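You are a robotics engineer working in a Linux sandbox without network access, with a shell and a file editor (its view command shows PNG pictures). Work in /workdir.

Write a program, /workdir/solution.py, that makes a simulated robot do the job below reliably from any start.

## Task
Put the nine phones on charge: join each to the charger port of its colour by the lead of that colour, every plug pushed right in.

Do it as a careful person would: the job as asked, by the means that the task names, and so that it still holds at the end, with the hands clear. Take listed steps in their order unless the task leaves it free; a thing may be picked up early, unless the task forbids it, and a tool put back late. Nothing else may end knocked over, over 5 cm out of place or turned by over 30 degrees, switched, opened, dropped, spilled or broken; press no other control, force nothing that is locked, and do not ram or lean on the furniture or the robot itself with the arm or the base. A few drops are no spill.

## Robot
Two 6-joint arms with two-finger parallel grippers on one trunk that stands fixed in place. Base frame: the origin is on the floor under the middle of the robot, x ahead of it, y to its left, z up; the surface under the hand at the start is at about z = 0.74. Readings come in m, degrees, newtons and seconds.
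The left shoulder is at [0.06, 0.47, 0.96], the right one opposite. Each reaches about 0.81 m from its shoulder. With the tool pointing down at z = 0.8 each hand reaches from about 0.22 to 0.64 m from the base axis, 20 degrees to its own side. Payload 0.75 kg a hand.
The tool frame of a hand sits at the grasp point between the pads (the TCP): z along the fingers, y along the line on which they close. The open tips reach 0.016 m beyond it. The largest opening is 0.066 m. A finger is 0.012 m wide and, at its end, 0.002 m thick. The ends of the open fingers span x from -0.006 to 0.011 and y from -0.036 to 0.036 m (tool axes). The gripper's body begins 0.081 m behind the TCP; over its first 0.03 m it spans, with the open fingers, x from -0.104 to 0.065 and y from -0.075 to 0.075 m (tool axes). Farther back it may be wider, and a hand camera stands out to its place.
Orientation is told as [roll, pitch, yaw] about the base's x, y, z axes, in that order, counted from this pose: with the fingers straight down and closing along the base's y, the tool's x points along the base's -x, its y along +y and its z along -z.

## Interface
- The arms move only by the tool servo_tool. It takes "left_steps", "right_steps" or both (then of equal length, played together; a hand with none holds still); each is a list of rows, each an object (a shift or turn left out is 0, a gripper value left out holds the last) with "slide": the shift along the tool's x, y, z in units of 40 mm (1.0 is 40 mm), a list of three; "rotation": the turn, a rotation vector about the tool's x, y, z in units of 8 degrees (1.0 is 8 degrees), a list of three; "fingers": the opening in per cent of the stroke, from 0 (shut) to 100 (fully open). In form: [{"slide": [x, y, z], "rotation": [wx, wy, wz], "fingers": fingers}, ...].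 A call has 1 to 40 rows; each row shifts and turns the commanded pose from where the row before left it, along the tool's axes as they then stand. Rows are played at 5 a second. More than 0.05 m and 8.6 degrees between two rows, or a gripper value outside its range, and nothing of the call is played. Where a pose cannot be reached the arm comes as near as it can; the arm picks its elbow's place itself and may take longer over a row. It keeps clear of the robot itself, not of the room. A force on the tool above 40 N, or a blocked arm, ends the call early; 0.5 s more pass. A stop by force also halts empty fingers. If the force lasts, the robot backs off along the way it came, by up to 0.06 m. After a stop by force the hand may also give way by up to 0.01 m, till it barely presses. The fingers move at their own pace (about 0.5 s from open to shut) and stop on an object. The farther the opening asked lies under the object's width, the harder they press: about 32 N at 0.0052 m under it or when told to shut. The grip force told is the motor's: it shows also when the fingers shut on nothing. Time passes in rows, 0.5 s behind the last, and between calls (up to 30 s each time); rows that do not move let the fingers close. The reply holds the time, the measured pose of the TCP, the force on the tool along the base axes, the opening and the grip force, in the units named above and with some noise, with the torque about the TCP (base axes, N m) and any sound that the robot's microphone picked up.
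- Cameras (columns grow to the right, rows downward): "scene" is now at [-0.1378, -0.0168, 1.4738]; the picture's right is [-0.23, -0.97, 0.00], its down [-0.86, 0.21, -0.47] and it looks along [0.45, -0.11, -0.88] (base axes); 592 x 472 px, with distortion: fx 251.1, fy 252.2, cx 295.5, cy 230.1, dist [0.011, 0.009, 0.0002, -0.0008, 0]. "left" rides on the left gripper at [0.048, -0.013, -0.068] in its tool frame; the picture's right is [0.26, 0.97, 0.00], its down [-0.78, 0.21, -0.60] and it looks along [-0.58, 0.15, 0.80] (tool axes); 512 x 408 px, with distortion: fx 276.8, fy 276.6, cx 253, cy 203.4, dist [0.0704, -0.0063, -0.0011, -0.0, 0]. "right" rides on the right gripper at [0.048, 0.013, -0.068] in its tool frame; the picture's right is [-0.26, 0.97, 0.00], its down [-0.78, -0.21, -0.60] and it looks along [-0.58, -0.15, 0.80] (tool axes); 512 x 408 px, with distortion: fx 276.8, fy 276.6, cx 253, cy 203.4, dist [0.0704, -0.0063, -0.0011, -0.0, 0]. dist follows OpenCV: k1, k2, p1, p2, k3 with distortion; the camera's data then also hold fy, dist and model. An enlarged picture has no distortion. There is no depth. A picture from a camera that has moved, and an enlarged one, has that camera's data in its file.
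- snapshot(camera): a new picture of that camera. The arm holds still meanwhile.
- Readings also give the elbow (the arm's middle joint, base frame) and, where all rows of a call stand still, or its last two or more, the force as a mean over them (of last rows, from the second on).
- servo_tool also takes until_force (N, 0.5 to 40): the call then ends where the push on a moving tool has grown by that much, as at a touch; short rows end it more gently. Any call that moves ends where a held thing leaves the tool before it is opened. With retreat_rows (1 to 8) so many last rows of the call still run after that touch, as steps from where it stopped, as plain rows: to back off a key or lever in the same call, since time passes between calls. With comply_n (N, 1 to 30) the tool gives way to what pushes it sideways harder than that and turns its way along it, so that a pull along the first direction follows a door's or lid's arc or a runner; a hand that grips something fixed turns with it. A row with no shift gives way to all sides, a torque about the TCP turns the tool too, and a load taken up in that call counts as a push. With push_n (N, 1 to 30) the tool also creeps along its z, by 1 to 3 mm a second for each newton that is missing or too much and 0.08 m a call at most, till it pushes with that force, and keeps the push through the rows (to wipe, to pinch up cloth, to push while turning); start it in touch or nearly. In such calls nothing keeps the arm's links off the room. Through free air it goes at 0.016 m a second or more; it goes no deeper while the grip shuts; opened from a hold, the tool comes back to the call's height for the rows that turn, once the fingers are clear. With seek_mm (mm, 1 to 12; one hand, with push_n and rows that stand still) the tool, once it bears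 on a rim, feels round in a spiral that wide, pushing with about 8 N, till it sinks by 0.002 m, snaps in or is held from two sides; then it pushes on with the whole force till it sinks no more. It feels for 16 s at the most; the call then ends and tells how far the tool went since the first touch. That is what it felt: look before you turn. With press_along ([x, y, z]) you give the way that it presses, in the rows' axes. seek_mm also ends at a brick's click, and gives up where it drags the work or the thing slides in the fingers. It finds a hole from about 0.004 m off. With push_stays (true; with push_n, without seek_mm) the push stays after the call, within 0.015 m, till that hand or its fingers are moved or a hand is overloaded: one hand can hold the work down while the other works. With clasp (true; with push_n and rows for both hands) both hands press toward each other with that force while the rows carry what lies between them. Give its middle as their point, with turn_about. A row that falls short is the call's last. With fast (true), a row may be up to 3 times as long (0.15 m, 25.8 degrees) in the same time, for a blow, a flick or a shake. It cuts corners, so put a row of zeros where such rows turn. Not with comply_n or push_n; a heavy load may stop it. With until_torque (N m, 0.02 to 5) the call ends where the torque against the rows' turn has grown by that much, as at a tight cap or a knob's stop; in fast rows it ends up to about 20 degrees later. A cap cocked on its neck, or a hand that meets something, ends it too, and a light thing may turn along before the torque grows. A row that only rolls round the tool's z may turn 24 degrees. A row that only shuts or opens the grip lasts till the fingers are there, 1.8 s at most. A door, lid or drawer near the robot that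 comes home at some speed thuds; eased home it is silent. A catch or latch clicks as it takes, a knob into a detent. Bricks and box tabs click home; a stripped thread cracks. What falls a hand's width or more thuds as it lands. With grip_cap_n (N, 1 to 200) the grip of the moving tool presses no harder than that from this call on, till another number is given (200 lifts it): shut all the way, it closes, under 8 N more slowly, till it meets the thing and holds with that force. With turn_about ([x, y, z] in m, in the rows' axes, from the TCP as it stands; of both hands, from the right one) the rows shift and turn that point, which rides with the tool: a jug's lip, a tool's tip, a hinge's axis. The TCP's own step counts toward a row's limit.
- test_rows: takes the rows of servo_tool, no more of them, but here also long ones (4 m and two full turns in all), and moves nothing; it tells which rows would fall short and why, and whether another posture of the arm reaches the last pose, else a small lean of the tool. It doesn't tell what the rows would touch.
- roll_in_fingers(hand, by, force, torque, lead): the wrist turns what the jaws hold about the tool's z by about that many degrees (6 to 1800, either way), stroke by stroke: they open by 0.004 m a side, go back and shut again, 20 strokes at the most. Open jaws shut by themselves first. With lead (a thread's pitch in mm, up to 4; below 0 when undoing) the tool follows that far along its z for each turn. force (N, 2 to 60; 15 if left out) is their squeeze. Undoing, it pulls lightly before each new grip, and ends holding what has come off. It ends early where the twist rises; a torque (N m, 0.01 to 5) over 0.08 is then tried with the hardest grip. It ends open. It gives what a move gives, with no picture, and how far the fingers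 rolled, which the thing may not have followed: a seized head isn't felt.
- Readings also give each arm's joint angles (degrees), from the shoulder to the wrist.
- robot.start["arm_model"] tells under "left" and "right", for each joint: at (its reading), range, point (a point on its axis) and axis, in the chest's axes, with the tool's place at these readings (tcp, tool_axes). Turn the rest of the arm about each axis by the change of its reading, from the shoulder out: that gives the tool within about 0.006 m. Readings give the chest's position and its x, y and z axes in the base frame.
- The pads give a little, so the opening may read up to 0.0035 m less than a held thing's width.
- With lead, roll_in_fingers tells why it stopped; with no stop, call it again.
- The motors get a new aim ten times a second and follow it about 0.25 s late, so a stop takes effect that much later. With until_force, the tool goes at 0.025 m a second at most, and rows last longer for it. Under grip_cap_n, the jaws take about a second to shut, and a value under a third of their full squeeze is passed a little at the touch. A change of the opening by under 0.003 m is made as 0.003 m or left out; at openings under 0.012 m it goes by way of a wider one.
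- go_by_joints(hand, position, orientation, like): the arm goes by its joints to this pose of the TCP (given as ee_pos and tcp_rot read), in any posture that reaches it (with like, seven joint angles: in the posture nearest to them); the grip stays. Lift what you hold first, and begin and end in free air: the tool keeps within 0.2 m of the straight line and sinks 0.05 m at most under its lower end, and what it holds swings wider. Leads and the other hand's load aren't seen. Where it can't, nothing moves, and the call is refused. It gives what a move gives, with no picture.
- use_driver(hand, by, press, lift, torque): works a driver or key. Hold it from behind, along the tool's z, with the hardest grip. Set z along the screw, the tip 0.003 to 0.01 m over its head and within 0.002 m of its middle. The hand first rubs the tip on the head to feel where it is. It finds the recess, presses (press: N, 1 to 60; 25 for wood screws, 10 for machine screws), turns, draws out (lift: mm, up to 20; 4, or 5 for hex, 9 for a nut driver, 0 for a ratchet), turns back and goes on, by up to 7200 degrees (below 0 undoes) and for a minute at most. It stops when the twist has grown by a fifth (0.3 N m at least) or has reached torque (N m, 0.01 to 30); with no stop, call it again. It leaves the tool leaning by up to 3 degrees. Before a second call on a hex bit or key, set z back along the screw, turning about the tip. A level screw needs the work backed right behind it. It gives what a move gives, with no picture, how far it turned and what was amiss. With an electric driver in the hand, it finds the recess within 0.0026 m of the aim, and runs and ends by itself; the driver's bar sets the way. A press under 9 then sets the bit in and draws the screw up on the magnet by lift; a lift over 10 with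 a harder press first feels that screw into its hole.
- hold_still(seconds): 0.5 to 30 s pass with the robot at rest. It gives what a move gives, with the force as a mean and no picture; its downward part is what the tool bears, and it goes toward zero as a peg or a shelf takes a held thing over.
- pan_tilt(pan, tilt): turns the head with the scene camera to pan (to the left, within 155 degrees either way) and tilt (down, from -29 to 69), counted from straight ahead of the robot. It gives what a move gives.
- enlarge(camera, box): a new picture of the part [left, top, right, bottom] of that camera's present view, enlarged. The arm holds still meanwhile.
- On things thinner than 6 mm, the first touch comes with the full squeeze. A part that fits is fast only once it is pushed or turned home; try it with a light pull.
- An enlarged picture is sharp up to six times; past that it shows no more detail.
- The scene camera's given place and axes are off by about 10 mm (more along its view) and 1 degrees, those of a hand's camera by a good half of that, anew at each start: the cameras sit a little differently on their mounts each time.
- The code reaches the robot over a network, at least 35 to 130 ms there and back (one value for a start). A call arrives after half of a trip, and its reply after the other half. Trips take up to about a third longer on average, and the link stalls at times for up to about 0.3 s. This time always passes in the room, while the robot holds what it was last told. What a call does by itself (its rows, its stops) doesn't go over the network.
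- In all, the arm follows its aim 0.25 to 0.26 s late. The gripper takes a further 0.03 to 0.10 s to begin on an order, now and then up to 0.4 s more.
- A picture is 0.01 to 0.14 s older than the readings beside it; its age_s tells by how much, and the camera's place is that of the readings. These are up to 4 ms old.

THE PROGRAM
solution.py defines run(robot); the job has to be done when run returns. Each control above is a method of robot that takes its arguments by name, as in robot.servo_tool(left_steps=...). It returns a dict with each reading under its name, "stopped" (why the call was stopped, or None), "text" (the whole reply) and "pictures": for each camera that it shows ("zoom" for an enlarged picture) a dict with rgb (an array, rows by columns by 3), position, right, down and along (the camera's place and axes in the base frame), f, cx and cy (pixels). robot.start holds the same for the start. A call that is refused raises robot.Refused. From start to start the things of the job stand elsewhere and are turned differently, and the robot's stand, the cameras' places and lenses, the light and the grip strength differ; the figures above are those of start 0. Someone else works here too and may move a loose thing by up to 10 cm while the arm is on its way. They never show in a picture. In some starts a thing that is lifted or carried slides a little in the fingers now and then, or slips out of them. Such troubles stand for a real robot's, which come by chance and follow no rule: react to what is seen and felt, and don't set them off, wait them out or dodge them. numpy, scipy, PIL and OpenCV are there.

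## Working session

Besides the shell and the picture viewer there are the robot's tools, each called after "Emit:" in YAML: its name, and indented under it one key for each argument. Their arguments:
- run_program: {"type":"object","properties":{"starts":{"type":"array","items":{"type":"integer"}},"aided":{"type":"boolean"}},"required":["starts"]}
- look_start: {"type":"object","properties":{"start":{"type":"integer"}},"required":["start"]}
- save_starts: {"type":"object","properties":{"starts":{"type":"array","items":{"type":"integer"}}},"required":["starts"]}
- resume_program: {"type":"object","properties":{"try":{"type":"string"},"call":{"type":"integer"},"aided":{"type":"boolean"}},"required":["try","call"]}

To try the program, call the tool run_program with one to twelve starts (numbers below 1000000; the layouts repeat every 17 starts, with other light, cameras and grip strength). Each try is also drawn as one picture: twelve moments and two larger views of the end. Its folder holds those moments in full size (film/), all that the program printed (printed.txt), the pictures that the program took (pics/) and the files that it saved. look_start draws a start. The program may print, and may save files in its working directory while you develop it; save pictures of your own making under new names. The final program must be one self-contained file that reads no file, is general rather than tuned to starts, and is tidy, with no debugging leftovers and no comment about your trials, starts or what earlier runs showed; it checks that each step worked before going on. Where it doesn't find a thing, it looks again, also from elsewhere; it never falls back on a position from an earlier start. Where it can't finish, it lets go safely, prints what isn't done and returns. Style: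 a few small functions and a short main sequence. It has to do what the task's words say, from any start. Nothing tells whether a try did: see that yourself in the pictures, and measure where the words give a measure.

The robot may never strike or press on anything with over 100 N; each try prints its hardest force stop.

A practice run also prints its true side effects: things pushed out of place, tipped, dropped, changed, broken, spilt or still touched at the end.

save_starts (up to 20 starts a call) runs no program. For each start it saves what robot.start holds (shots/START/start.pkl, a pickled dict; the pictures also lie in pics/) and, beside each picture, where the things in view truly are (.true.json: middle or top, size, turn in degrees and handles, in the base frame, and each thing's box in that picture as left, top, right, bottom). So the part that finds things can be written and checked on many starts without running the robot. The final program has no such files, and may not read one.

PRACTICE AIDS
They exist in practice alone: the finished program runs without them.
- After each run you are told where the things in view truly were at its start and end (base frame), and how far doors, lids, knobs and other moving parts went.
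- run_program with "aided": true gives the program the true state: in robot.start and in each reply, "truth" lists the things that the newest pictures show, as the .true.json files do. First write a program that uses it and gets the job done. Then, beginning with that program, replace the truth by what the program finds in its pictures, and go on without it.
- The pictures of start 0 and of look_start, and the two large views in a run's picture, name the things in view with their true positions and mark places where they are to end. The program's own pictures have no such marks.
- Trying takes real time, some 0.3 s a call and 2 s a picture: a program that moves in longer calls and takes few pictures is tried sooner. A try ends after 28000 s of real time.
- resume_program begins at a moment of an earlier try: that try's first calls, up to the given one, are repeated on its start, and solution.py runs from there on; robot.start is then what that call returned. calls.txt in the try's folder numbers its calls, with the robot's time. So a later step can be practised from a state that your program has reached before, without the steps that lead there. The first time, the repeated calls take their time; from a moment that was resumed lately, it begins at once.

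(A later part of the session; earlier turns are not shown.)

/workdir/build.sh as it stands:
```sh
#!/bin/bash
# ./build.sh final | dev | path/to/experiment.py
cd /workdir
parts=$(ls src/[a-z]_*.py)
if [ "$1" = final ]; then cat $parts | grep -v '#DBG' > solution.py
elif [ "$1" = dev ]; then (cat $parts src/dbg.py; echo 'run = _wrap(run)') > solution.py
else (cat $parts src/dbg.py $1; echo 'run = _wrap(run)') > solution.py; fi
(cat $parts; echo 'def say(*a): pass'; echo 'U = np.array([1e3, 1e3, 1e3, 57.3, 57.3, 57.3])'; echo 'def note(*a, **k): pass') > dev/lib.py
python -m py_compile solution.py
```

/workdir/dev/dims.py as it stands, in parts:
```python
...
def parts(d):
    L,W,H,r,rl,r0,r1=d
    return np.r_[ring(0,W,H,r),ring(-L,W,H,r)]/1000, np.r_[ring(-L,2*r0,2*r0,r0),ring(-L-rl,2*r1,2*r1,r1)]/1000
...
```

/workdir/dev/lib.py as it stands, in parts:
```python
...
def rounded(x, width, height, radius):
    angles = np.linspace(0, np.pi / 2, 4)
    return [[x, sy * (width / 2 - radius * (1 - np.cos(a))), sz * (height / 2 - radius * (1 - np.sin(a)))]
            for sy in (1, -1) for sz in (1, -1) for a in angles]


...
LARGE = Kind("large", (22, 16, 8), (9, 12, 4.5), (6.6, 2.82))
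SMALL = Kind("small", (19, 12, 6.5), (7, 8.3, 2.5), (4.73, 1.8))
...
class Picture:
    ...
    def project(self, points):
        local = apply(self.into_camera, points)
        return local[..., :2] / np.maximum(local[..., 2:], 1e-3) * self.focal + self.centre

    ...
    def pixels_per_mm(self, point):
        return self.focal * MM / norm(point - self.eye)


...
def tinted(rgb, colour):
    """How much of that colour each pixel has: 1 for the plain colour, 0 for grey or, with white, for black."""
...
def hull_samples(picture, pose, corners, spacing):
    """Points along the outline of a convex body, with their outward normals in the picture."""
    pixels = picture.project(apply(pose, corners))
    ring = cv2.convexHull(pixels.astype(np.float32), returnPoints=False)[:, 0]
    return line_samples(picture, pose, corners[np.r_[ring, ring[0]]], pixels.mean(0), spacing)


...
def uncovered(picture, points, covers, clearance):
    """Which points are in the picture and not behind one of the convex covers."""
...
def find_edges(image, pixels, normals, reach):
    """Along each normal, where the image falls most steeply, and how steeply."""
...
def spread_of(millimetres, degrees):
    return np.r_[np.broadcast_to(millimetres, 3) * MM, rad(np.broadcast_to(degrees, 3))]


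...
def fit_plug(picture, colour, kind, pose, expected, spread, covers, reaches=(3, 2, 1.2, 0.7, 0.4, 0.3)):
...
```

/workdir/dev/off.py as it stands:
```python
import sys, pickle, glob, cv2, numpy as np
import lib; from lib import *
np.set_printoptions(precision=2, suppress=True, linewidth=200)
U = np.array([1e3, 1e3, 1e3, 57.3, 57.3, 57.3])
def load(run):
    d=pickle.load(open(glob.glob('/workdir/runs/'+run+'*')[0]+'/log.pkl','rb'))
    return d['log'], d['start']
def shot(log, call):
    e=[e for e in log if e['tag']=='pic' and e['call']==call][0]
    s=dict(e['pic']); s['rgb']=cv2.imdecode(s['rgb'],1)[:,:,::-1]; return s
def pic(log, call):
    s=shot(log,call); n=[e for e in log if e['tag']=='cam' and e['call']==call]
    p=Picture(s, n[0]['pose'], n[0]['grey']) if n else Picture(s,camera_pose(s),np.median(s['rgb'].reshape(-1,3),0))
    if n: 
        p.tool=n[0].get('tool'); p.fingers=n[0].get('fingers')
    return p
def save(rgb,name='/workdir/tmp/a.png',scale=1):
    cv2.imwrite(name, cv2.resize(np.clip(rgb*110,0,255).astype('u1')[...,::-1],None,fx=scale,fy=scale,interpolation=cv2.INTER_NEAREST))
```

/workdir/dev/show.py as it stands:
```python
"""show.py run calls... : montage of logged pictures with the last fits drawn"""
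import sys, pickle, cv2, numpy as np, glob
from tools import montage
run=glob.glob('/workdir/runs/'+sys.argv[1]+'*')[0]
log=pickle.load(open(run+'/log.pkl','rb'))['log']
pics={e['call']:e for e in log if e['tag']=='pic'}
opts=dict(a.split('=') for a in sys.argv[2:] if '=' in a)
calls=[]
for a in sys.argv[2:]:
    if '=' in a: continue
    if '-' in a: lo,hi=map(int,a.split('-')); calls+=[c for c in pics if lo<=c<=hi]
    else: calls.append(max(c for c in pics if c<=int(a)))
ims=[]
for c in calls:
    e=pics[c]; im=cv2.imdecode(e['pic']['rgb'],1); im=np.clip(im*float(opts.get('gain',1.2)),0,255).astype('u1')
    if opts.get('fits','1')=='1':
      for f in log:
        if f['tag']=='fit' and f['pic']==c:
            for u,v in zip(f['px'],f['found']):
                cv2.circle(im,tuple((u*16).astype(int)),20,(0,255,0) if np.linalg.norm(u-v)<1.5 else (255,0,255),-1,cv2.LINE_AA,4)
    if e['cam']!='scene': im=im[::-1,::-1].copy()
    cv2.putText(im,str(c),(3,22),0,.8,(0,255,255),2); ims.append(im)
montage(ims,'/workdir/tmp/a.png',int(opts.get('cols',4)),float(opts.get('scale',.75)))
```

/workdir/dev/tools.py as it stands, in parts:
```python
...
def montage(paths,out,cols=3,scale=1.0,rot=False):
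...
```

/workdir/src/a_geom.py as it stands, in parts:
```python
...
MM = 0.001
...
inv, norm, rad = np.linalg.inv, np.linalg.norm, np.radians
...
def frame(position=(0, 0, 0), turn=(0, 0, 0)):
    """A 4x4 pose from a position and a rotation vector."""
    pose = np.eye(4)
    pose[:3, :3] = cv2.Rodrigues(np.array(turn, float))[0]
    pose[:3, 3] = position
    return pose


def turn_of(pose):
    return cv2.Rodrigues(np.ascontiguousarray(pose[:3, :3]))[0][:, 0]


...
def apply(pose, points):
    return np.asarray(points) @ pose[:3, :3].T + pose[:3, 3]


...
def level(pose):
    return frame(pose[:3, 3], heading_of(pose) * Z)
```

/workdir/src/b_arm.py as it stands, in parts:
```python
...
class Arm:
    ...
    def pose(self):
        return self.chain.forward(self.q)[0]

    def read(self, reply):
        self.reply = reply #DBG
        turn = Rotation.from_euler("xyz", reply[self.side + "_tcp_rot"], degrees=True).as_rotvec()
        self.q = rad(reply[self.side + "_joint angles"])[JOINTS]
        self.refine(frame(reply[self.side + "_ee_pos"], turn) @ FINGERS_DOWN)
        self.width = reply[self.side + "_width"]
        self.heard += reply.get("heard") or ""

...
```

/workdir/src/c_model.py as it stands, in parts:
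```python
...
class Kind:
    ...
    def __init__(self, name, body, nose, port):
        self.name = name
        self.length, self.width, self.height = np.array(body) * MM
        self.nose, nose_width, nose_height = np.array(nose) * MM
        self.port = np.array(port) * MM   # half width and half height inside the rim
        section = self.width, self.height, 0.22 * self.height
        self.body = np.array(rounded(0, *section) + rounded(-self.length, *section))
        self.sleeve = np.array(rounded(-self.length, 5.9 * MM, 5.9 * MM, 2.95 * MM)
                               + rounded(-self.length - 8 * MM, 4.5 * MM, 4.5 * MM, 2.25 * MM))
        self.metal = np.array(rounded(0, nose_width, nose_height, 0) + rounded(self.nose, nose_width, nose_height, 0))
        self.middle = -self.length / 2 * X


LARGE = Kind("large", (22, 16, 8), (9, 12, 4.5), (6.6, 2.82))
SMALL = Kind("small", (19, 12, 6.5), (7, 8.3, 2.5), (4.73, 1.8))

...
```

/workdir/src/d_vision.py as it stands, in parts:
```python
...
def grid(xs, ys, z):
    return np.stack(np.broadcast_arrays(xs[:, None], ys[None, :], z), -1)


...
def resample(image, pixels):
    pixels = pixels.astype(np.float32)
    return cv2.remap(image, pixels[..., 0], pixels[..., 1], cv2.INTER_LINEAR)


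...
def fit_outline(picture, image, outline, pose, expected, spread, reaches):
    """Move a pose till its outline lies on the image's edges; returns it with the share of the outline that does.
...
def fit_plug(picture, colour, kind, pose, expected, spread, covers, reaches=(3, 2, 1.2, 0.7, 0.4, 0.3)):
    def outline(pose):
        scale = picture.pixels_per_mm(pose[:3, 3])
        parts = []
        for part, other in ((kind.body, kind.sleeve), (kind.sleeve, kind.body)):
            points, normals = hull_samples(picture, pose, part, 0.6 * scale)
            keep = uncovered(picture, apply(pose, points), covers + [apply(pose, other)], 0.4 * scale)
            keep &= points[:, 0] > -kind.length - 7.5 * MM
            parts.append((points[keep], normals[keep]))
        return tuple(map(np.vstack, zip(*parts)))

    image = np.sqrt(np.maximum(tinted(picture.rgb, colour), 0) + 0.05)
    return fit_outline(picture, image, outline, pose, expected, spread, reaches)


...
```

```bash
cd /workdir; grep -h -e view -e fingers runs/020_start[123]/log.txt | cut -c1-150; for s in 1 3; do echo START $s; grep -v -e view -e fingers -e spot -e 'port 0.0' -e File -e '~~' runs/020_start$s/log.txt | awk '!/held/ || NR%4==0' | cut -c1-140 | head -75; done
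```

```text
19 right fingers 0.96 [-1.39  4.34  0.29 -0.06 -0.03 -0.29]
22 right fingers 0.84 [-0.7  -0.15  1.4  -0.12 -0.08 -0.14]
25 right view 0 5 5 0.07602040474907525 [-0.13  0.05 -0.03  4.19 -1.01  2.37] [477.08  35.74 760.  ] 0.10135864082876443
27 right view 0 5 10 0.13992675107481123 [-0.25  0.17  0.27  3.54 -2.    2.41] [479.27  38.21 760.  ] 0.4590953442649208
29 right view 25 5 15 0.19347829795544974 [-0.27  0.22  0.19  3.53 -1.93  2.27] [479.48  38.17 760.  ] 0.5273721815957042
31 right view -30 5 18 0.23549728415267449 [-0.35  0.31  0.17  3.43 -1.71  2.17] [478.93  36.45 760.  ] 0.7539347000561356
42 left fingers 0.81 [ 6.98  1.61 -2.89 -0.   -0.16  0.2 ]
45 left fingers 0.82 [-0.66  0.22  1.54  0.04 -0.14  0.05]
48 left view 0 4 4 0.29289949639066337 [ 0.15  0.16  0.09 -4.01 -0.44 -2.31] [485.23  47.24 760.  ] 0.41011243264229424
50 left view 0 6 10 0.18475379549613635 [ 0.43  0.64  0.47 -5.93 -0.14  0.52] [486.49  52.54 760.  ] 1.1813525445837765
52 left view 25 6 16 0.12952315452064864 [ 0.54  0.49  0.72 -6.02 -0.51  0.77] [485.79  50.76 760.  ] 1.5107334353430193
54 left view -30 6 16 0.2829575124393228 [ 0.46  0.66  0.52 -6.08 -0.48  0.6 ] [486.22  50.56 760.  ] 1.2951408995317264
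19 right fingers 0.99 [ 0.33  0.1   0.58  0.33 -0.02 -0.41]
22 right fingers 0.95 [-0.44 -0.11  0.9   0.01 -0.07 -0.15]
25 right view 0 4 4 0.08665746414078418 [ 0.1   0.44  0.3  -0.82  0.57 -3.17] [424.1  -17.51 760.  ] -0.3201990041572991
27 right view 0 6 10 0.1741063576692264 [ 0.23  0.78  0.35 -1.93  1.31 -1.63] [425.76 -22.87 760.  ] -0.619867732407584
29 right view 25 4 9 0.2904580032944076 [ 0.17  0.57  0.31 -1.23  0.84 -2.6 ] [424.27 -20.28 760.  ] -0.49807376692808647
31 right view -30 4 13 0.42206287654134844 [ 0.06  0.86  0.21 -1.68  1.49 -2.19] [425.13 -24.29 760.  ] -0.13601887616297903
33 right view 0 4 15 0.48018272425428854 [ 0.07  0.71  0.37 -1.53  1.47 -2.37] [424.27 -24.84 760.  ] -0.1725444222041471
35 right view 0 5 18 0.530226941526636 [ 0.16  0.59  0.47 -1.48  1.36 -2.24] [424.56 -24.07 760.  ] -0.43744486488896894
46 left fingers 0.86 [ 0.93 -1.32 13.08  0.11 -0.04  0.15]
49 left fingers 0.83 [-0.55  0.17  1.33  0.17 -0.09  0.06]
61 left view -30 4 4 0.10439525383152701 [ 0.08  0.46  0.29 -1.27  0.52 -1.78] [428.78 -13.1  760.  ] 0.23391422885140362
63 left view 0 5 9 0.1931389099730392 [ 0.11  0.7   0.55 -3.41 -0.1  -0.06] [431.42 -12.77 760.  ] 0.29871906090834377
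65 left view 0 5 14 0.27026859620651156 [ 0.14  0.64  0.63 -3.5   0.11  0.31] [431.01 -11.12 760.  ] 0.36979733612764953
67 left view 0 5 19 0.2501065912461954 [ 0.44  0.98  0.04 -3.57  0.78  1.38] [431.37 -11.36 760.  ] 1.233134654299882
19 right fingers 0.93 [ 2.52 -1.39  2.04 -0.01 -0.12 -0.1 ]
22 right fingers 0.6 [ 1.97  1.3  -4.4  -0.08 -0.14  0.16]
25 right view 0 6 6 0.04971211398197272 [ 0.03 -0.01 -0.01 -1.99 -0.13 -0.36] [490.34  20.78 760.  ] -0.060672505992253635
27 right view 0 6 12 0.14499567275901198 [ 0.3   0.25  0.26 -3.13  0.18  1.44] [490.84  16.77 760.  ] -0.7780840529205248
29 right view 25 7 12 0.7304253609953337 [ 0.17 -0.2   0.72 -2.54 -0.89  0.36] [488.66  20.23 760.  ] -0.47361999659995724
31 right view -30 5 12 1.3704430755320562 [ 0.31  0.17  0.36 -3.03 -0.05  1.37] [490.25  17.86 760.  ] -0.8414741475434342
33 right view 0 6 16 0.7419388387478612 [ 0.42  0.19  0.41 -3.12 -0.36  1.67] [490.04  20.03 760.  ] -1.1878438188317169
44 left fingers 0.85 [ 7.53  0.57 10.7   0.18 -0.01  0.09]
47 left fingers 0.81 [-0.27  0.12  0.7   0.19 -0.03  0.1 ]
53 left view 0 5 5 0.0964585127460464 [-0.07  0.31  0.12  3.35 -0.72  1.99] [477.39  25.5  760.  ] -0.0924421581338878
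55 left view 25 5 10 0.15422625171983906 [-0.17  0.21  0.3   3.2  -1.27  1.77] [476.75  24.05 760.  ] -0.35154973734819484
57 left view -30 5 10 0.19136948500454914 [-0.22  0.29  0.23  3.15 -1.2   1.71] [476.76  24.46 760.  ] -0.5040904252402302
59 left view 0 5 10 0.9975235323455076 [-0.31  0.32  0.18  3.1  -1.11  1.52] [476.86  25.34 760.  ] -0.7745743977010511
61 left view 0 6 17 0.5955608470815521 [-0.39  0.32  0.19  3.02 -1.05  1.42] [476.77  26.29 760.  ] -1.0451936691219001
START 1
125    near 0.95 [-0.44 -1.67 -0.52 -0.07  0.41 -0.29]
129    at grip [-0.04  0.35 -0.77  0.3  -0.11 -0.07]
135    held 0.89 [ 0.16 -0.02  0.02 -0.08 -0.03  0.1 ] 0.0148
135    port 0.93 [-0.75 -1.2   0.97 -0.05  0.02  0.  ] nose [-20.89  -3.57  -1.17]
141    port 0.91 [-0.   -0.13 -0.06 -0.   -0.    0.  ] nose [-2.92 -0.55  0.19]
143    press 2 [ 2.5   0.52 -0.74] [-6.4, 3.7, 2.8] 
145    press 5 [ 5.55  0.22 -1.55] [-5.8, -0.7, -0.2] 
146    held 0.91 [-0.03 -0.    0.03  0.05  0.01  0.01] 0.0148
147    press 8 [ 6.08 -0.15 -1.8 ] [-13.0, 3.1, 2.6] 
149    press 11 [ 6.38 -0.14 -1.87] [-17.1, 5.4, 1.6] 
150    held 0.9 [-0.05 -0.01 -0.    0.    0.04  0.  ] 0.0148
151    press 14 [ 6.77 -0.37 -1.61] [-17.2, 3.6, 3.6] 
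153    press 17 [ 7.99 -0.21 -1.68] [-15.1, 2.9, -1.6] 
154    held 0.91 [ 0.01 -0.02  0.01  0.01 -0.01 -0.02] 0.0148
155   TEXT 150.9 heard: snap
155    press 20 [11.05 -0.02 -1.74] [-19.7, 3.5, -1.7] snap
157    relaxed [10.88  0.25 -1.61] [0.1, -2.2, 0.8] snap
166 {'small': (array([0.43, 0.15, 0.74]), np.float64(-6.000000000000001))}
172    near 0.9 [-0.87 -0.69  0.44  0.02  0.83  0.31]
174    at grip [-0.26  0.8  -0.02 -0.12  0.01 -0.07]
180    port 1.0 [-0.43 -0.67 -0.11 -0.09 -0.    0.01] nose [-22.15  -6.17  -0.28]
183    held 0.7 [ 0.15 -0.   -0.14 -0.06  1.16  0.01] 0.0107
186    port 1.0 [ 0.08 -0.01  0.15 -0.    0.    0.  ] nose [-3.05 -0.06  0.4 ]
188    press 2 [ 2.21 -0.29 -1.17] [-8.8, 5.2, 0.8] 
189    held 0.6 [-0.54 -0.16  1.16  0.05 -2.55 -0.38] 0.0107
190    press 5 [ 3.57 -1.55  0.28] [-13.7, 5.4, 1.1] 
192    press 8 [ 4.81 -1.39 -0.25] [-14.9, 3.8, 3.3] 
193    held 0.66 [-0.02 -0.   -0.1  -0.02  0.44  0.01] 0.0107
194    press 11 [ 6.29 -1.06 -0.66] [-18.4, 4.3, 3.9] 
196   TEXT 186.2 heard: snap
196    press 14 [ 9.88 -1.   -0.27] [-13.7, 0.3, 2.2] snap
198    relaxed [ 9.33 -0.92 -0.4 ] [1.1, -1.9, -1.8] snap
207 real 352 cpu 14
START 3
148    near 0.91 [ 0.83 -0.43  0.27  0.16  0.2   0.27]
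152    at grip [-0.21 -0.72 -0.12  0.17  0.03  0.13]
158    held 0.92 [ 0.07 -0.03 -0.01 -0.1   0.08  0.03] 0.0149
158    port 0.97 [ 0.02 -0.45  0.4   0.22  0.   -0.  ] nose [-19.43  -5.92   0.67]
164    port 1.0 [ 0.18 -0.12  0.25 -0.    0.    0.  ] nose [-2.67 -0.02  0.15]
166    press 2 [ 2.24 -0.69 -0.2 ] [-7.8, 6.4, 3.2] 
168    press 5 [ 4.83 -0.07 -1.18] [-8.1, 1.0, 1.5] 
169    held 0.93 [-0.05 -0.01  0.04  0.02  0.04  0.01] 0.0149
170    press 8 [ 4.77 -0.21 -1.27] [-13.8, 5.5, 1.7] 
172    press 11 [ 5.04 -0.3  -1.26] [-16.8, 6.7, 2.5] 
173    held 0.91 [-0.02  0.    0.01  0.03  0.02  0.03] 0.0149
174    press 14 [ 5.35 -0.24 -1.08] [-16.9, 2.9, 2.6] 
176    press 17 [ 5.45 -0.32 -1.14] [-21.2, 4.9, 0.4] 
177    held 0.94 [-0.   -0.   -0.   -0.01  0.01  0.  ] 0.0149
178   TEXT 170.8 heard: snap
178    press 20 [9.67 0.22 0.43] [-16.0, 3.1, -2.9] snap
180    relaxed [ 9.54  0.57 -0.96] [1.4, 0.8, -3.6] snap
189 {'small': (array([0.44, 0.15, 0.74]), np.float64(-18.0))}
196    near 0.89 [ 1.46 -0.09 -0.91  0.11  0.1  -0.2 ]
198    at grip [-0.22 -0.75 -0.06  0.01  0.14 -0.03]
204    port 1.0 [-0.17 -0.08  0.2   0.08 -0.02  0.  ] nose [-21.94  -6.83  -0.75]
207    held 0.69 [-0.06 -0.02 -0.02 -0.19  1.21  0.02] 0.0108
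212    press 2 [ 1.91 -0.14 -0.93] [-5.6, 3.1, 2.6] 
214    press 5 [ 2.22 -0.58 -1.16] [-15.5, 7.4, 4.6] 
216    press 8 [ 1.98 -0.51 -1.21] [-18.7, 6.5, 2.6] 
218    press 11 [ 1.99 -0.62 -1.31] [-19.4, 7.2, 3.3] 
220    press 14 [ 2.07 -0.7  -1.33] [-20.7, 6.4, 2.2] 
222    press 17 [ 2.05 -0.66 -1.25] [-23.5, 7.9, 1.1] 
224    press 20 [ 2.59 -0.57 -0.7 ] [-26.7, 7.5, 1.7] 
226    press 23 [18.17 -0.21  6.71] [-4.1, -6.5, -0.5] 
228    press 26 [55.74 28.22 22.5 ] [-7.2, 4.7, 2.0] 
230    press 29 [90.74 31.53 26.44] [-8.7, 4.2, 1.7] 
232    press 32 [133.94  39.38  28.61] [-11.6, 5.6, 0.8] 
234   TEXT 218.7 stopped in row 7 (left hand): the held thing left the tool; the commanded pose is now the measured one
235 Traceback (most recent call last):
    try: main(Spy(robot))
    finish(L, colour, SMALL); S.survey()
    H.press(colour, kind, port)
    self.push(self.pose_for(port, kind, (tip[0] + 2 * MM) * X), along, force)
    self.glide(self.goal + self.lead(way) + jacobian[:3].T @ along * force / STIFFNESS, 2)
    self.play(list(np.linspace(self.aim, command, rows + 1)[1:]))
    raise Trouble("the %s arm was stopped" % self.side)
<run_path>.Trouble: the left arm was stopped

235 real 412 cpu 18
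```

```bash
cd /workdir/dev; python show.py 020_start3 201-227 cols=5 scale=0.7; cp ../tmp/a.png ../tmp/b.png; python - <<'EOF'
from off import *
from tools import montage
ims=[]
for s in (1,3):
    log,st=load('020_start%d'%s)
    for e in log:
        if e['tag']=='dims' and e['kind']=='small':
            p=pic(log,e['call']); ims.append(np.clip(p.rgb[::-1,::-1,::-1]*130,0,255).astype('u1'))
print(len(ims)); montage(ims,'../tmp/a.png',4,.8)
EOF
```

```text
11
```

View /workdir/tmp/b.png

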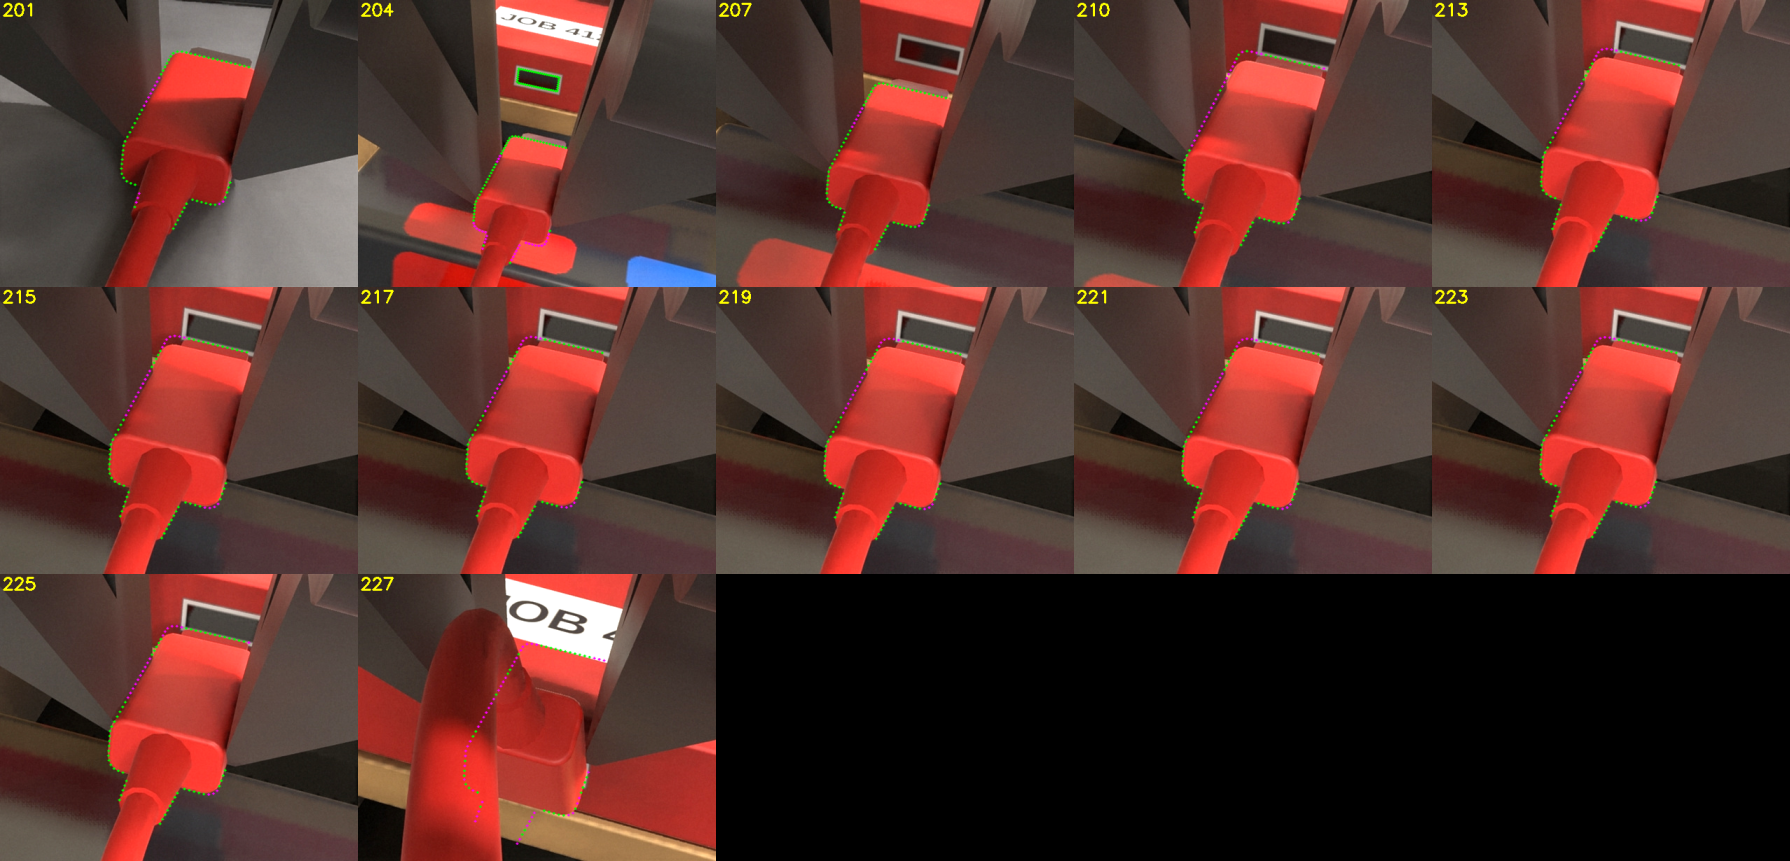

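View /workdir/tmp/a.png

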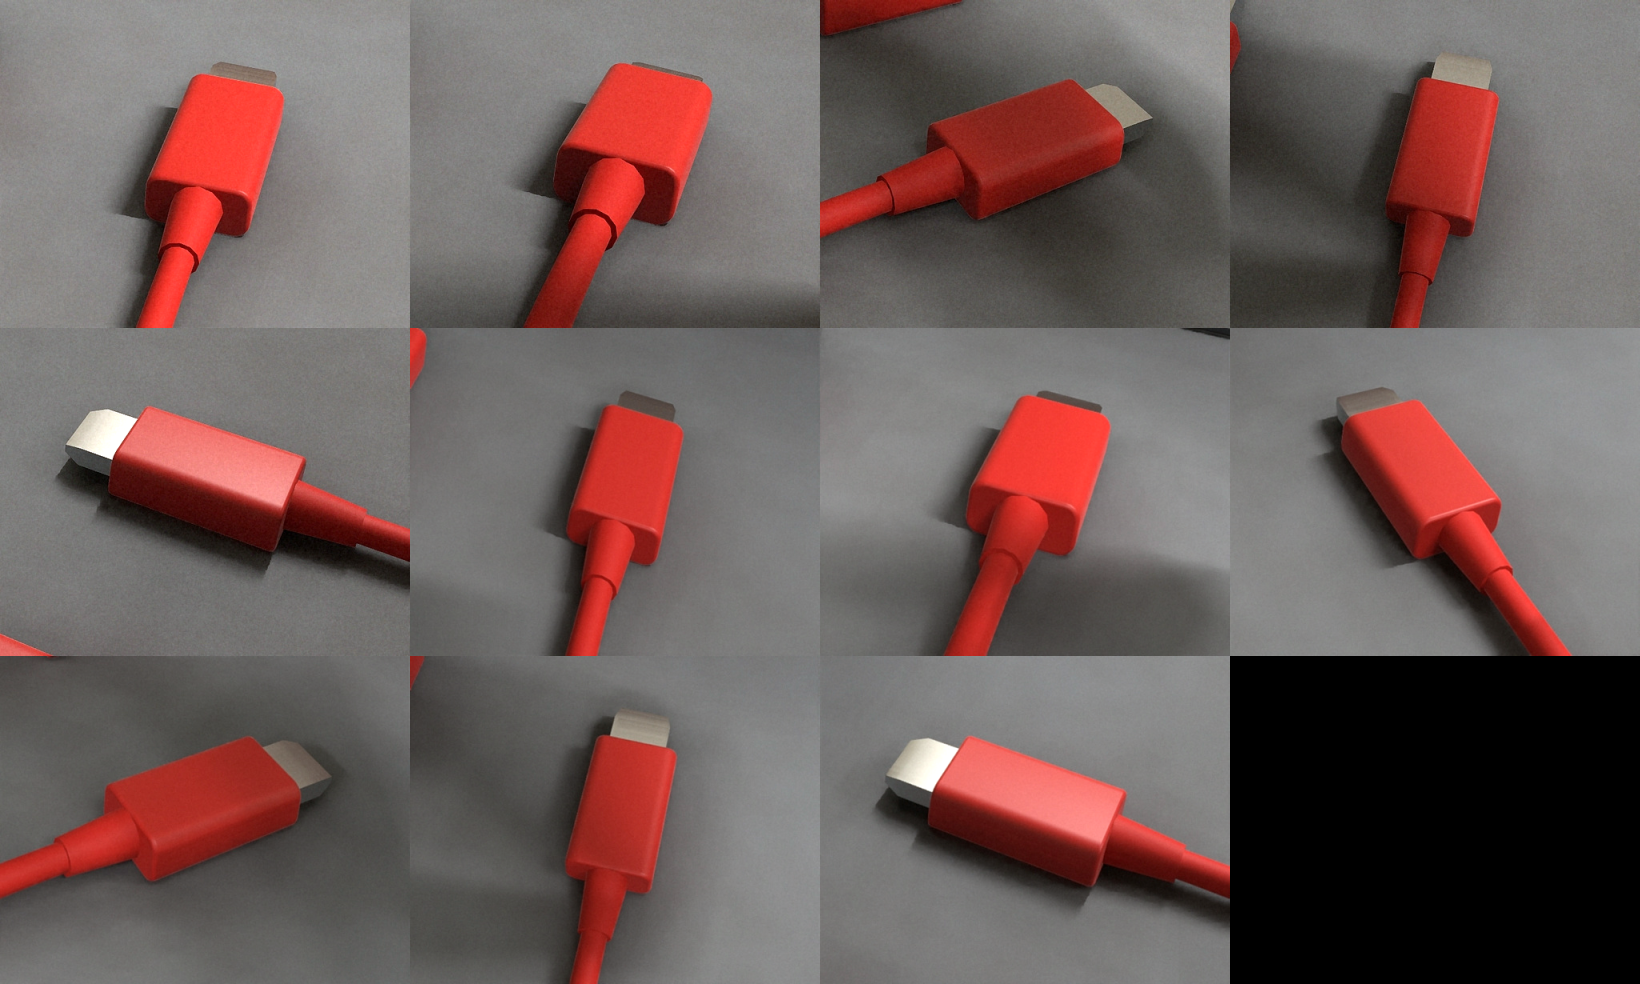

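```bash
cd /workdir/dev; cat > a8.py <<'EOF'
from off import *
from scipy.optimize import least_squares
import copy
def make(kind,d):
    k=copy.copy(kind); L,H,r,b,r0,r1,sl=d*MM; W=kind.width
    k.length,k.height=L,H
    k.body=np.array(rounded(0,W-2*b,H-2*b,r-b)+rounded(-b,W,H,r)+rounded(-L+b,W,H,r)+rounded(-L,W-2*b,H-2*b,r-b))
    k.sleeve=np.array(rounded(-L,2*r0,2*r0,r0)+rounded(-L-8*MM,2*r1,2*r1,r1))
    return k
def image(p,colour): return tinted(p.rgb,colour)
def outline(p,k,pose,covers):
    scale=p.pixels_per_mm(pose[:3,3]); parts=[]
    for i,(part,other) in enumerate(((k.body,k.sleeve),(k.sleeve,k.body))):
        pts,n=hull_samples(p,pose,part,.4*scale)
        keep=uncovered(p,apply(pose,pts),covers+[apply(pose,other)],.4*scale)&(pts[:,0]>-k.length-7.5*MM)
        parts.append((pts[keep],n[keep]))
    return parts
def dist(p,pose,part,px):
    h=cv2.convexHull(p.project(apply(pose,part)).astype('f4'),returnPoints=False)[:,0]
    P=p.project(apply(pose,part))[h]; e=np.roll(P,-1,0)-P; n=e[:,::-1]*[1,-1]/(norm(e,axis=1)[:,None]+1e-9)
    n*=np.sign(((P-P.mean(0))*n).sum(1))[:,None]
    return (px@n.T-(P*n).sum(1)).max(1)
for kind in (LARGE,SMALL):
  for starts in ((1,),(3,),(1,2,3)):
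    V=[]
    for s in starts:
        log,st=load('020_start%d'%s)
        for e in log:
            if e['tag']=='dims' and e['kind']==kind.name:
                p=pic(log,e['call']); P,sh=fit_plug(p,0,kind,e['pose'],e['pose'],spread_of(5,5),p.fingers)
                if sh>.6: V.append([p,P,image(p,0)])
    d=np.array([kind.length/MM,kind.height/MM,.22*kind.height/MM,.2,2.95,2.25,8])
    for it in range(3):
        k=make(kind,d); E=[]
        for p,P,im in V:
            ee=[]
            for pts,n in outline(p,k,P,p.fingers):
                px=p.project(apply(P,pts)); o,stg=find_edges(im,px,n,6 if it==0 else 4); ee.append(px+o[:,None]*n)
            E.append(ee)
        def res(x):
            k=make(kind,x[:7]); r=[]
            for i,((p,P,im),ee) in enumerate(zip(V,E)):
                y=x[7+6*i:13+6*i]; Q=P@frame(y[:3]*MM,rad(y[3:]))
                r+=[dist(p,Q,k.body,ee[0]),dist(p,Q,k.sleeve,ee[1])]
            return np.concatenate(r+[[x[6]-8]])
        o=least_squares(res,np.r_[d,np.zeros(6*len(V))],loss='cauchy',f_scale=.7,diff_step=None,max_nfev=12); d=o.x[:7]
        for i,v in enumerate(V): y=o.x[7+6*i:13+6*i]; v[1]=v[1]@frame(y[:3]*MM,rad(y[3:]))
    print(kind.name,starts,len(V),'L,H,r,b,r0,r1',d[:6],'med px',np.median(abs(o.fun)).round(2))
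    if len(starts)==1:
        for p,P,im in V: print('     ',P[:3,3]*1e3,np.degrees(turn_of(inv(level(P))@P))[:2], 'elev',round(np.degrees(np.arcsin((p.eye-P[:3,3])[2]/norm(p.eye-P[:3,3])))))
EOF
python a8.py
```

```text
large (1,) 5 L,H,r,b,r0,r1 [21.88  8.03  1.77  0.21  2.96  2.25] med px 0.09
      [349.4  260.88 743.91] [0.31 0.97] elev 38
      [349.4  261.08 744.25] [0.41 1.18] elev 26
      [349.61 262.4  744.16] [0.68 1.32] elev 38
      [350.32 257.82 742.64] [-0.06  1.23] elev 61
      [344.67 254.78 744.73] [-1.11  1.04] elev 39
large (3,) 6 L,H,r,b,r0,r1 [21.9   8.04  1.78  0.28  2.98  2.24] med px 0.08
      [441.14 209.53 742.63] [0.47 0.55] elev 41
      [440.97 210.38 742.6 ] [0.5  0.89] elev 30
      [441.01 208.31 743.38] [0.48 0.51] elev 39
      [442.09 211.74 742.23] [0.58 0.77] elev 40
      [443.37 208.63 740.82] [0.26 0.52] elev 61
      [438.92 206.55 743.1 ] [-0.15  0.25] elev 41
large (1, 2, 3) 15 L,H,r,b,r0,r1 [21.93  8.04  1.77  0.28  2.97  2.25] med px 0.09
small (1,) 5 L,H,r,b,r0,r1 [19.8   6.58  1.8   0.2   2.96  2.25] med px 0.09
      [346.81 218.75 743.41] [0.3  1.06] elev 38
      [346.83 219.18 743.62] [0.3  1.16] elev 27
      [347.   220.14 743.55] [0.59 1.4 ] elev 38
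      [347.63 215.89 741.98] [-0.05  0.84] elev 59
      [342.25 213.62 744.31] [-0.81  1.02] elev 40
small (3,) 6 L,H,r,b,r0,r1 [19.8   6.55  1.81  0.23  2.97  2.24] med px 0.08
      [437.51 167.93 741.39] [0.41 0.22] elev 43
      [437.13 168.29 741.72] [0.37 0.94] elev 32
      [436.81 165.98 742.44] [0.4  0.65] elev 41
      [438.19 169.96 741.19] [0.68 0.84] elev 41
      [439.55 166.69 739.63] [0.08 0.07] elev 61
      [434.75 164.99 742.06] [-0.39  0.17] elev 43
small (1, 2, 3) 15 L,H,r,b,r0,r1 [19.84  6.57  1.8   0.23  2.96  2.25] med px 0.08
```

```bash
cd /workdir; python - <<'EOF'
p='src/c_model.py'; s=open(p).read()
s=s.replace('''        section = self.width, self.height, 0.22 * self.height
        self.body = np.array(rounded(0, *section) + rounded(-self.length, *section))
''','''        bevel = 0.25 * MM
        self.body = np.vstack([rounded(x, self.width - 2 * inset, self.height - 2 * inset, 1.8 * MM - inset) for x, inset in
                               ((0, bevel), (-bevel, 0), (bevel - self.length, 0), (-self.length, bevel))])
''').replace("(22, 16, 8)","(21.9, 16, 8.03)").replace("(19, 12, 6.5)","(19.85, 12, 6.55)")
open(p,'w').write(s)
p='src/d_vision.py'; s=open(p).read()
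s=s.replace("    image = np.sqrt(np.maximum(tinted(picture.rgb, colour), 0) + 0.05)\n    return fit_outline(picture, image,","    return fit_outline(picture, tinted(picture.rgb, colour),")
open(p,'w').write(s)
EOF
./build.sh dev/e12.py; cd dev; python - <<'EOF'
from off import *
from tools import montage
ims=[]
log,st=load('020_start3')
for e in log:
    if e['tag']=='dims' and e['kind']=='small':
        p=pic(log,e['call']); P,sh=fit_plug(p,0,SMALL,e['pose'],e['pose'],spread_of(5,5),p.fingers)
        loc=apply(inv(P),p.eye); print(sh,loc)
        if loc[2]>.1: pts=grid(np.arange(-2,10,.03)*MM,np.arange(-6,6,.03)*MM,1.25*MM)
        elif abs(loc[1])>.05:
            g=grid(np.arange(-2,10,.03)*MM,np.arange(-6,6,.03)*MM,np.sign(loc[1])*4.15*MM); pts=g[...,[0,2,1]]
        else: continue
        im=np.clip(resample(p.rgb,p.project(apply(P,pts)))[...,::-1]*150,0,255).astype('u1')
        for i in range(13): 
            cv2.line(im,(0,int(i/.03)),(400,int(i/.03)),(0,255,0) if i==2 else (90,90,0),1); cv2.line(im,(int(i/.03),0),(int(i/.03),400),(0,255,0) if i==6 else (90,90,0),1)
        ims.append(im)
montage(ims,'../tmp/b.png',4,1)
ims=[]
for e in log:
    if e['tag'] in('rack','grip'):
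        p=pic(log,e['call']); print(e['tag'],e['call']); ims.append(np.clip(p.rgb[::-1,::-1,::-1]*150,0,255).astype('u1'))
montage(ims,'../tmp/a.png',4,.95)
EOF
```

```text
1.0 [-0.12 -0.    0.11]
1.0 [-0.11 -0.01  0.07]
1.0 [-0.09  0.06  0.09]
0.9915254237288136 [-0.07 -0.08  0.09]
1.0 [-0.07 -0.01  0.12]
0.9834710743801653 [-0.03  0.09  0.09]
rack 35
rack 37
rack 39
rack 63
rack 65
rack 67
grip 71
grip 73
```

View /workdir/tmp/b.png

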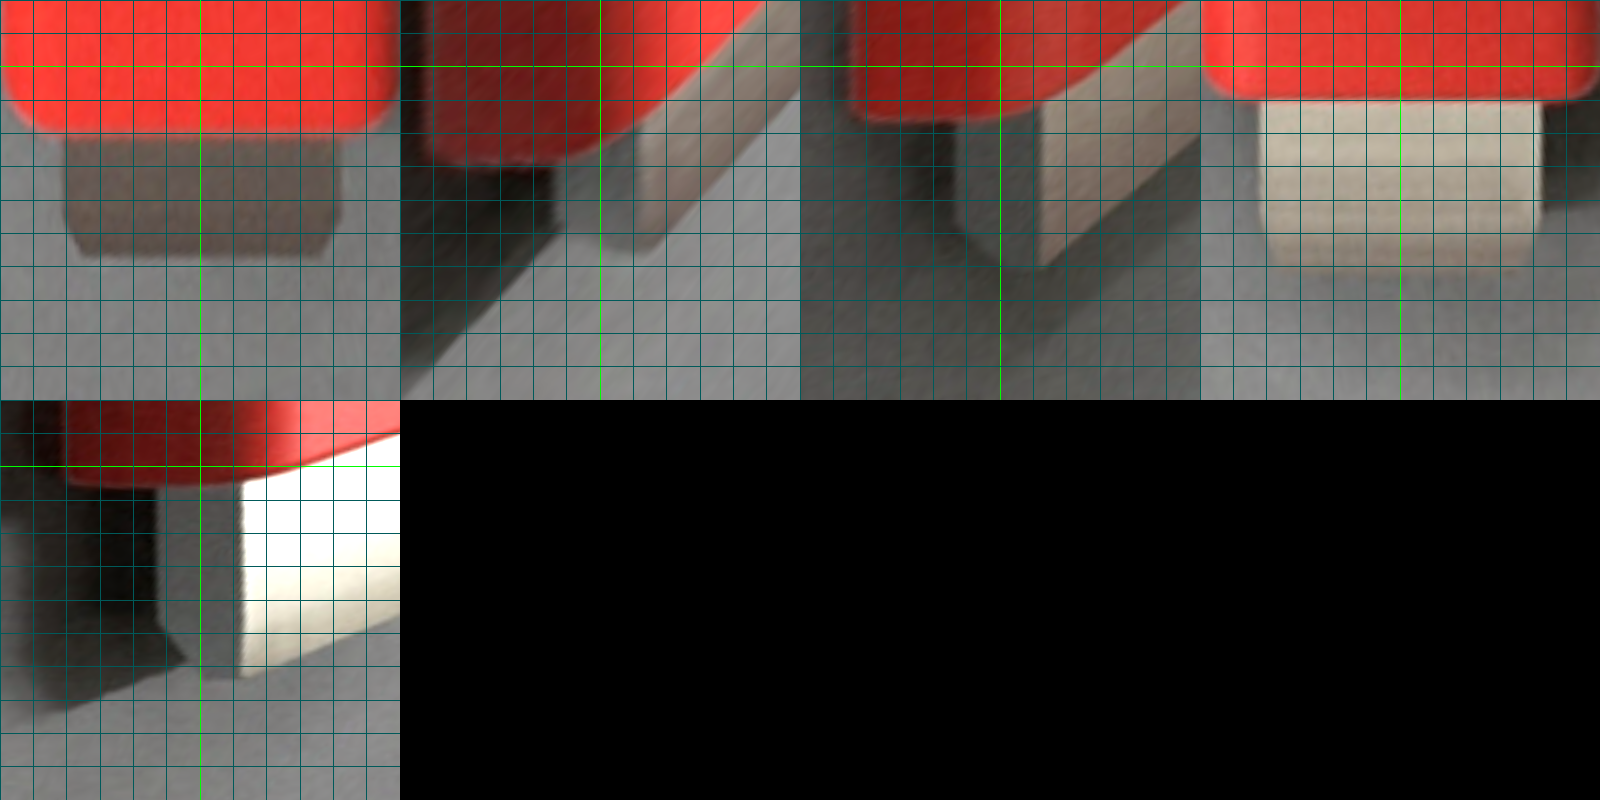

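View /workdir/tmp/a.png

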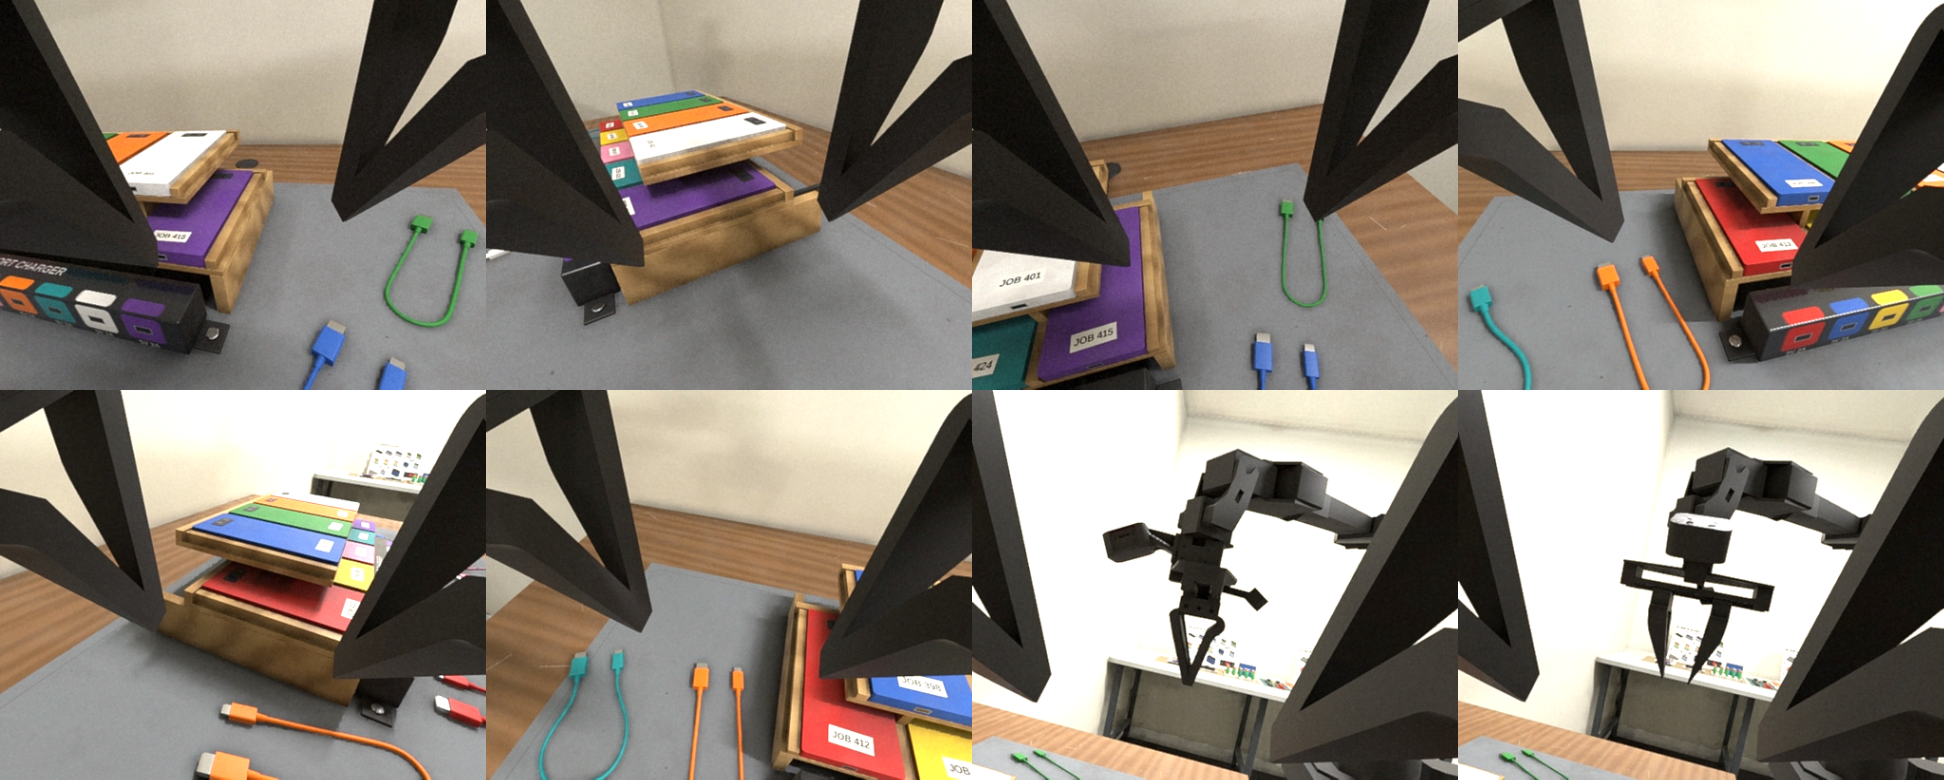

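```bash
cd /workdir; sed -i 's/(7, 8.3, 2.5)/(6.5, 8.3, 2.5)/' src/c_model.py
cd dev; cat > a9.py <<'EOF'
from off import *
from tools import montage
import itertools
def wire(im,p,T,lo,hi,col):
    c=np.array(list(itertools.product(*zip(lo,hi))))*MM; px=p.project(apply(T,c))*2
    for i in range(8):
        for j in range(i):
            if bin(i^j).count('1')==1: cv2.line(im,tuple(px[i].astype(int)),tuple(px[j].astype(int)),col,1,cv2.LINE_AA)
log,st=load('020_start3'); ims=[]
for e in log:
    if e['tag']=='station': S=e['pose']
    if e['tag'] in('rack','grip') and e['call'] in (35,37,63,65,71,73):
        p=pic(log,e['call']); im=cv2.resize(np.clip(p.rgb[...,::-1]**.6*170,0,255).astype('u1'),None,fx=2,fy=2)
        if e['tag']=='rack':
            wire(im,p,S,(0,-200,-20),(33,200,20),(0,255,0)); wire(im,p,S,(40,-219,-20),(215,219,38),(255,0,255)); wire(im,p,S,(80,-176,60),(236,176,77),(255,255,0))
        else:
            T=e['tool']
            wire(im,p,T,(-20,-75,-98),(20,75,-72),(0,255,0)); wire(im,p,T,(-104,-25,-135),(-55,25,-90),(255,0,255)); wire(im,p,T,(40,0,-85),(65,26,-62),(255,255,0)); wire(im,p,T,(-30,-35,-220),(30,35,-98),(0,255,255))
        ims.append(im[::-1,::-1].copy())
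montage(ims,'../tmp/a.png',3,.65)
EOF
python a9.py
```

```text
(no output)
```

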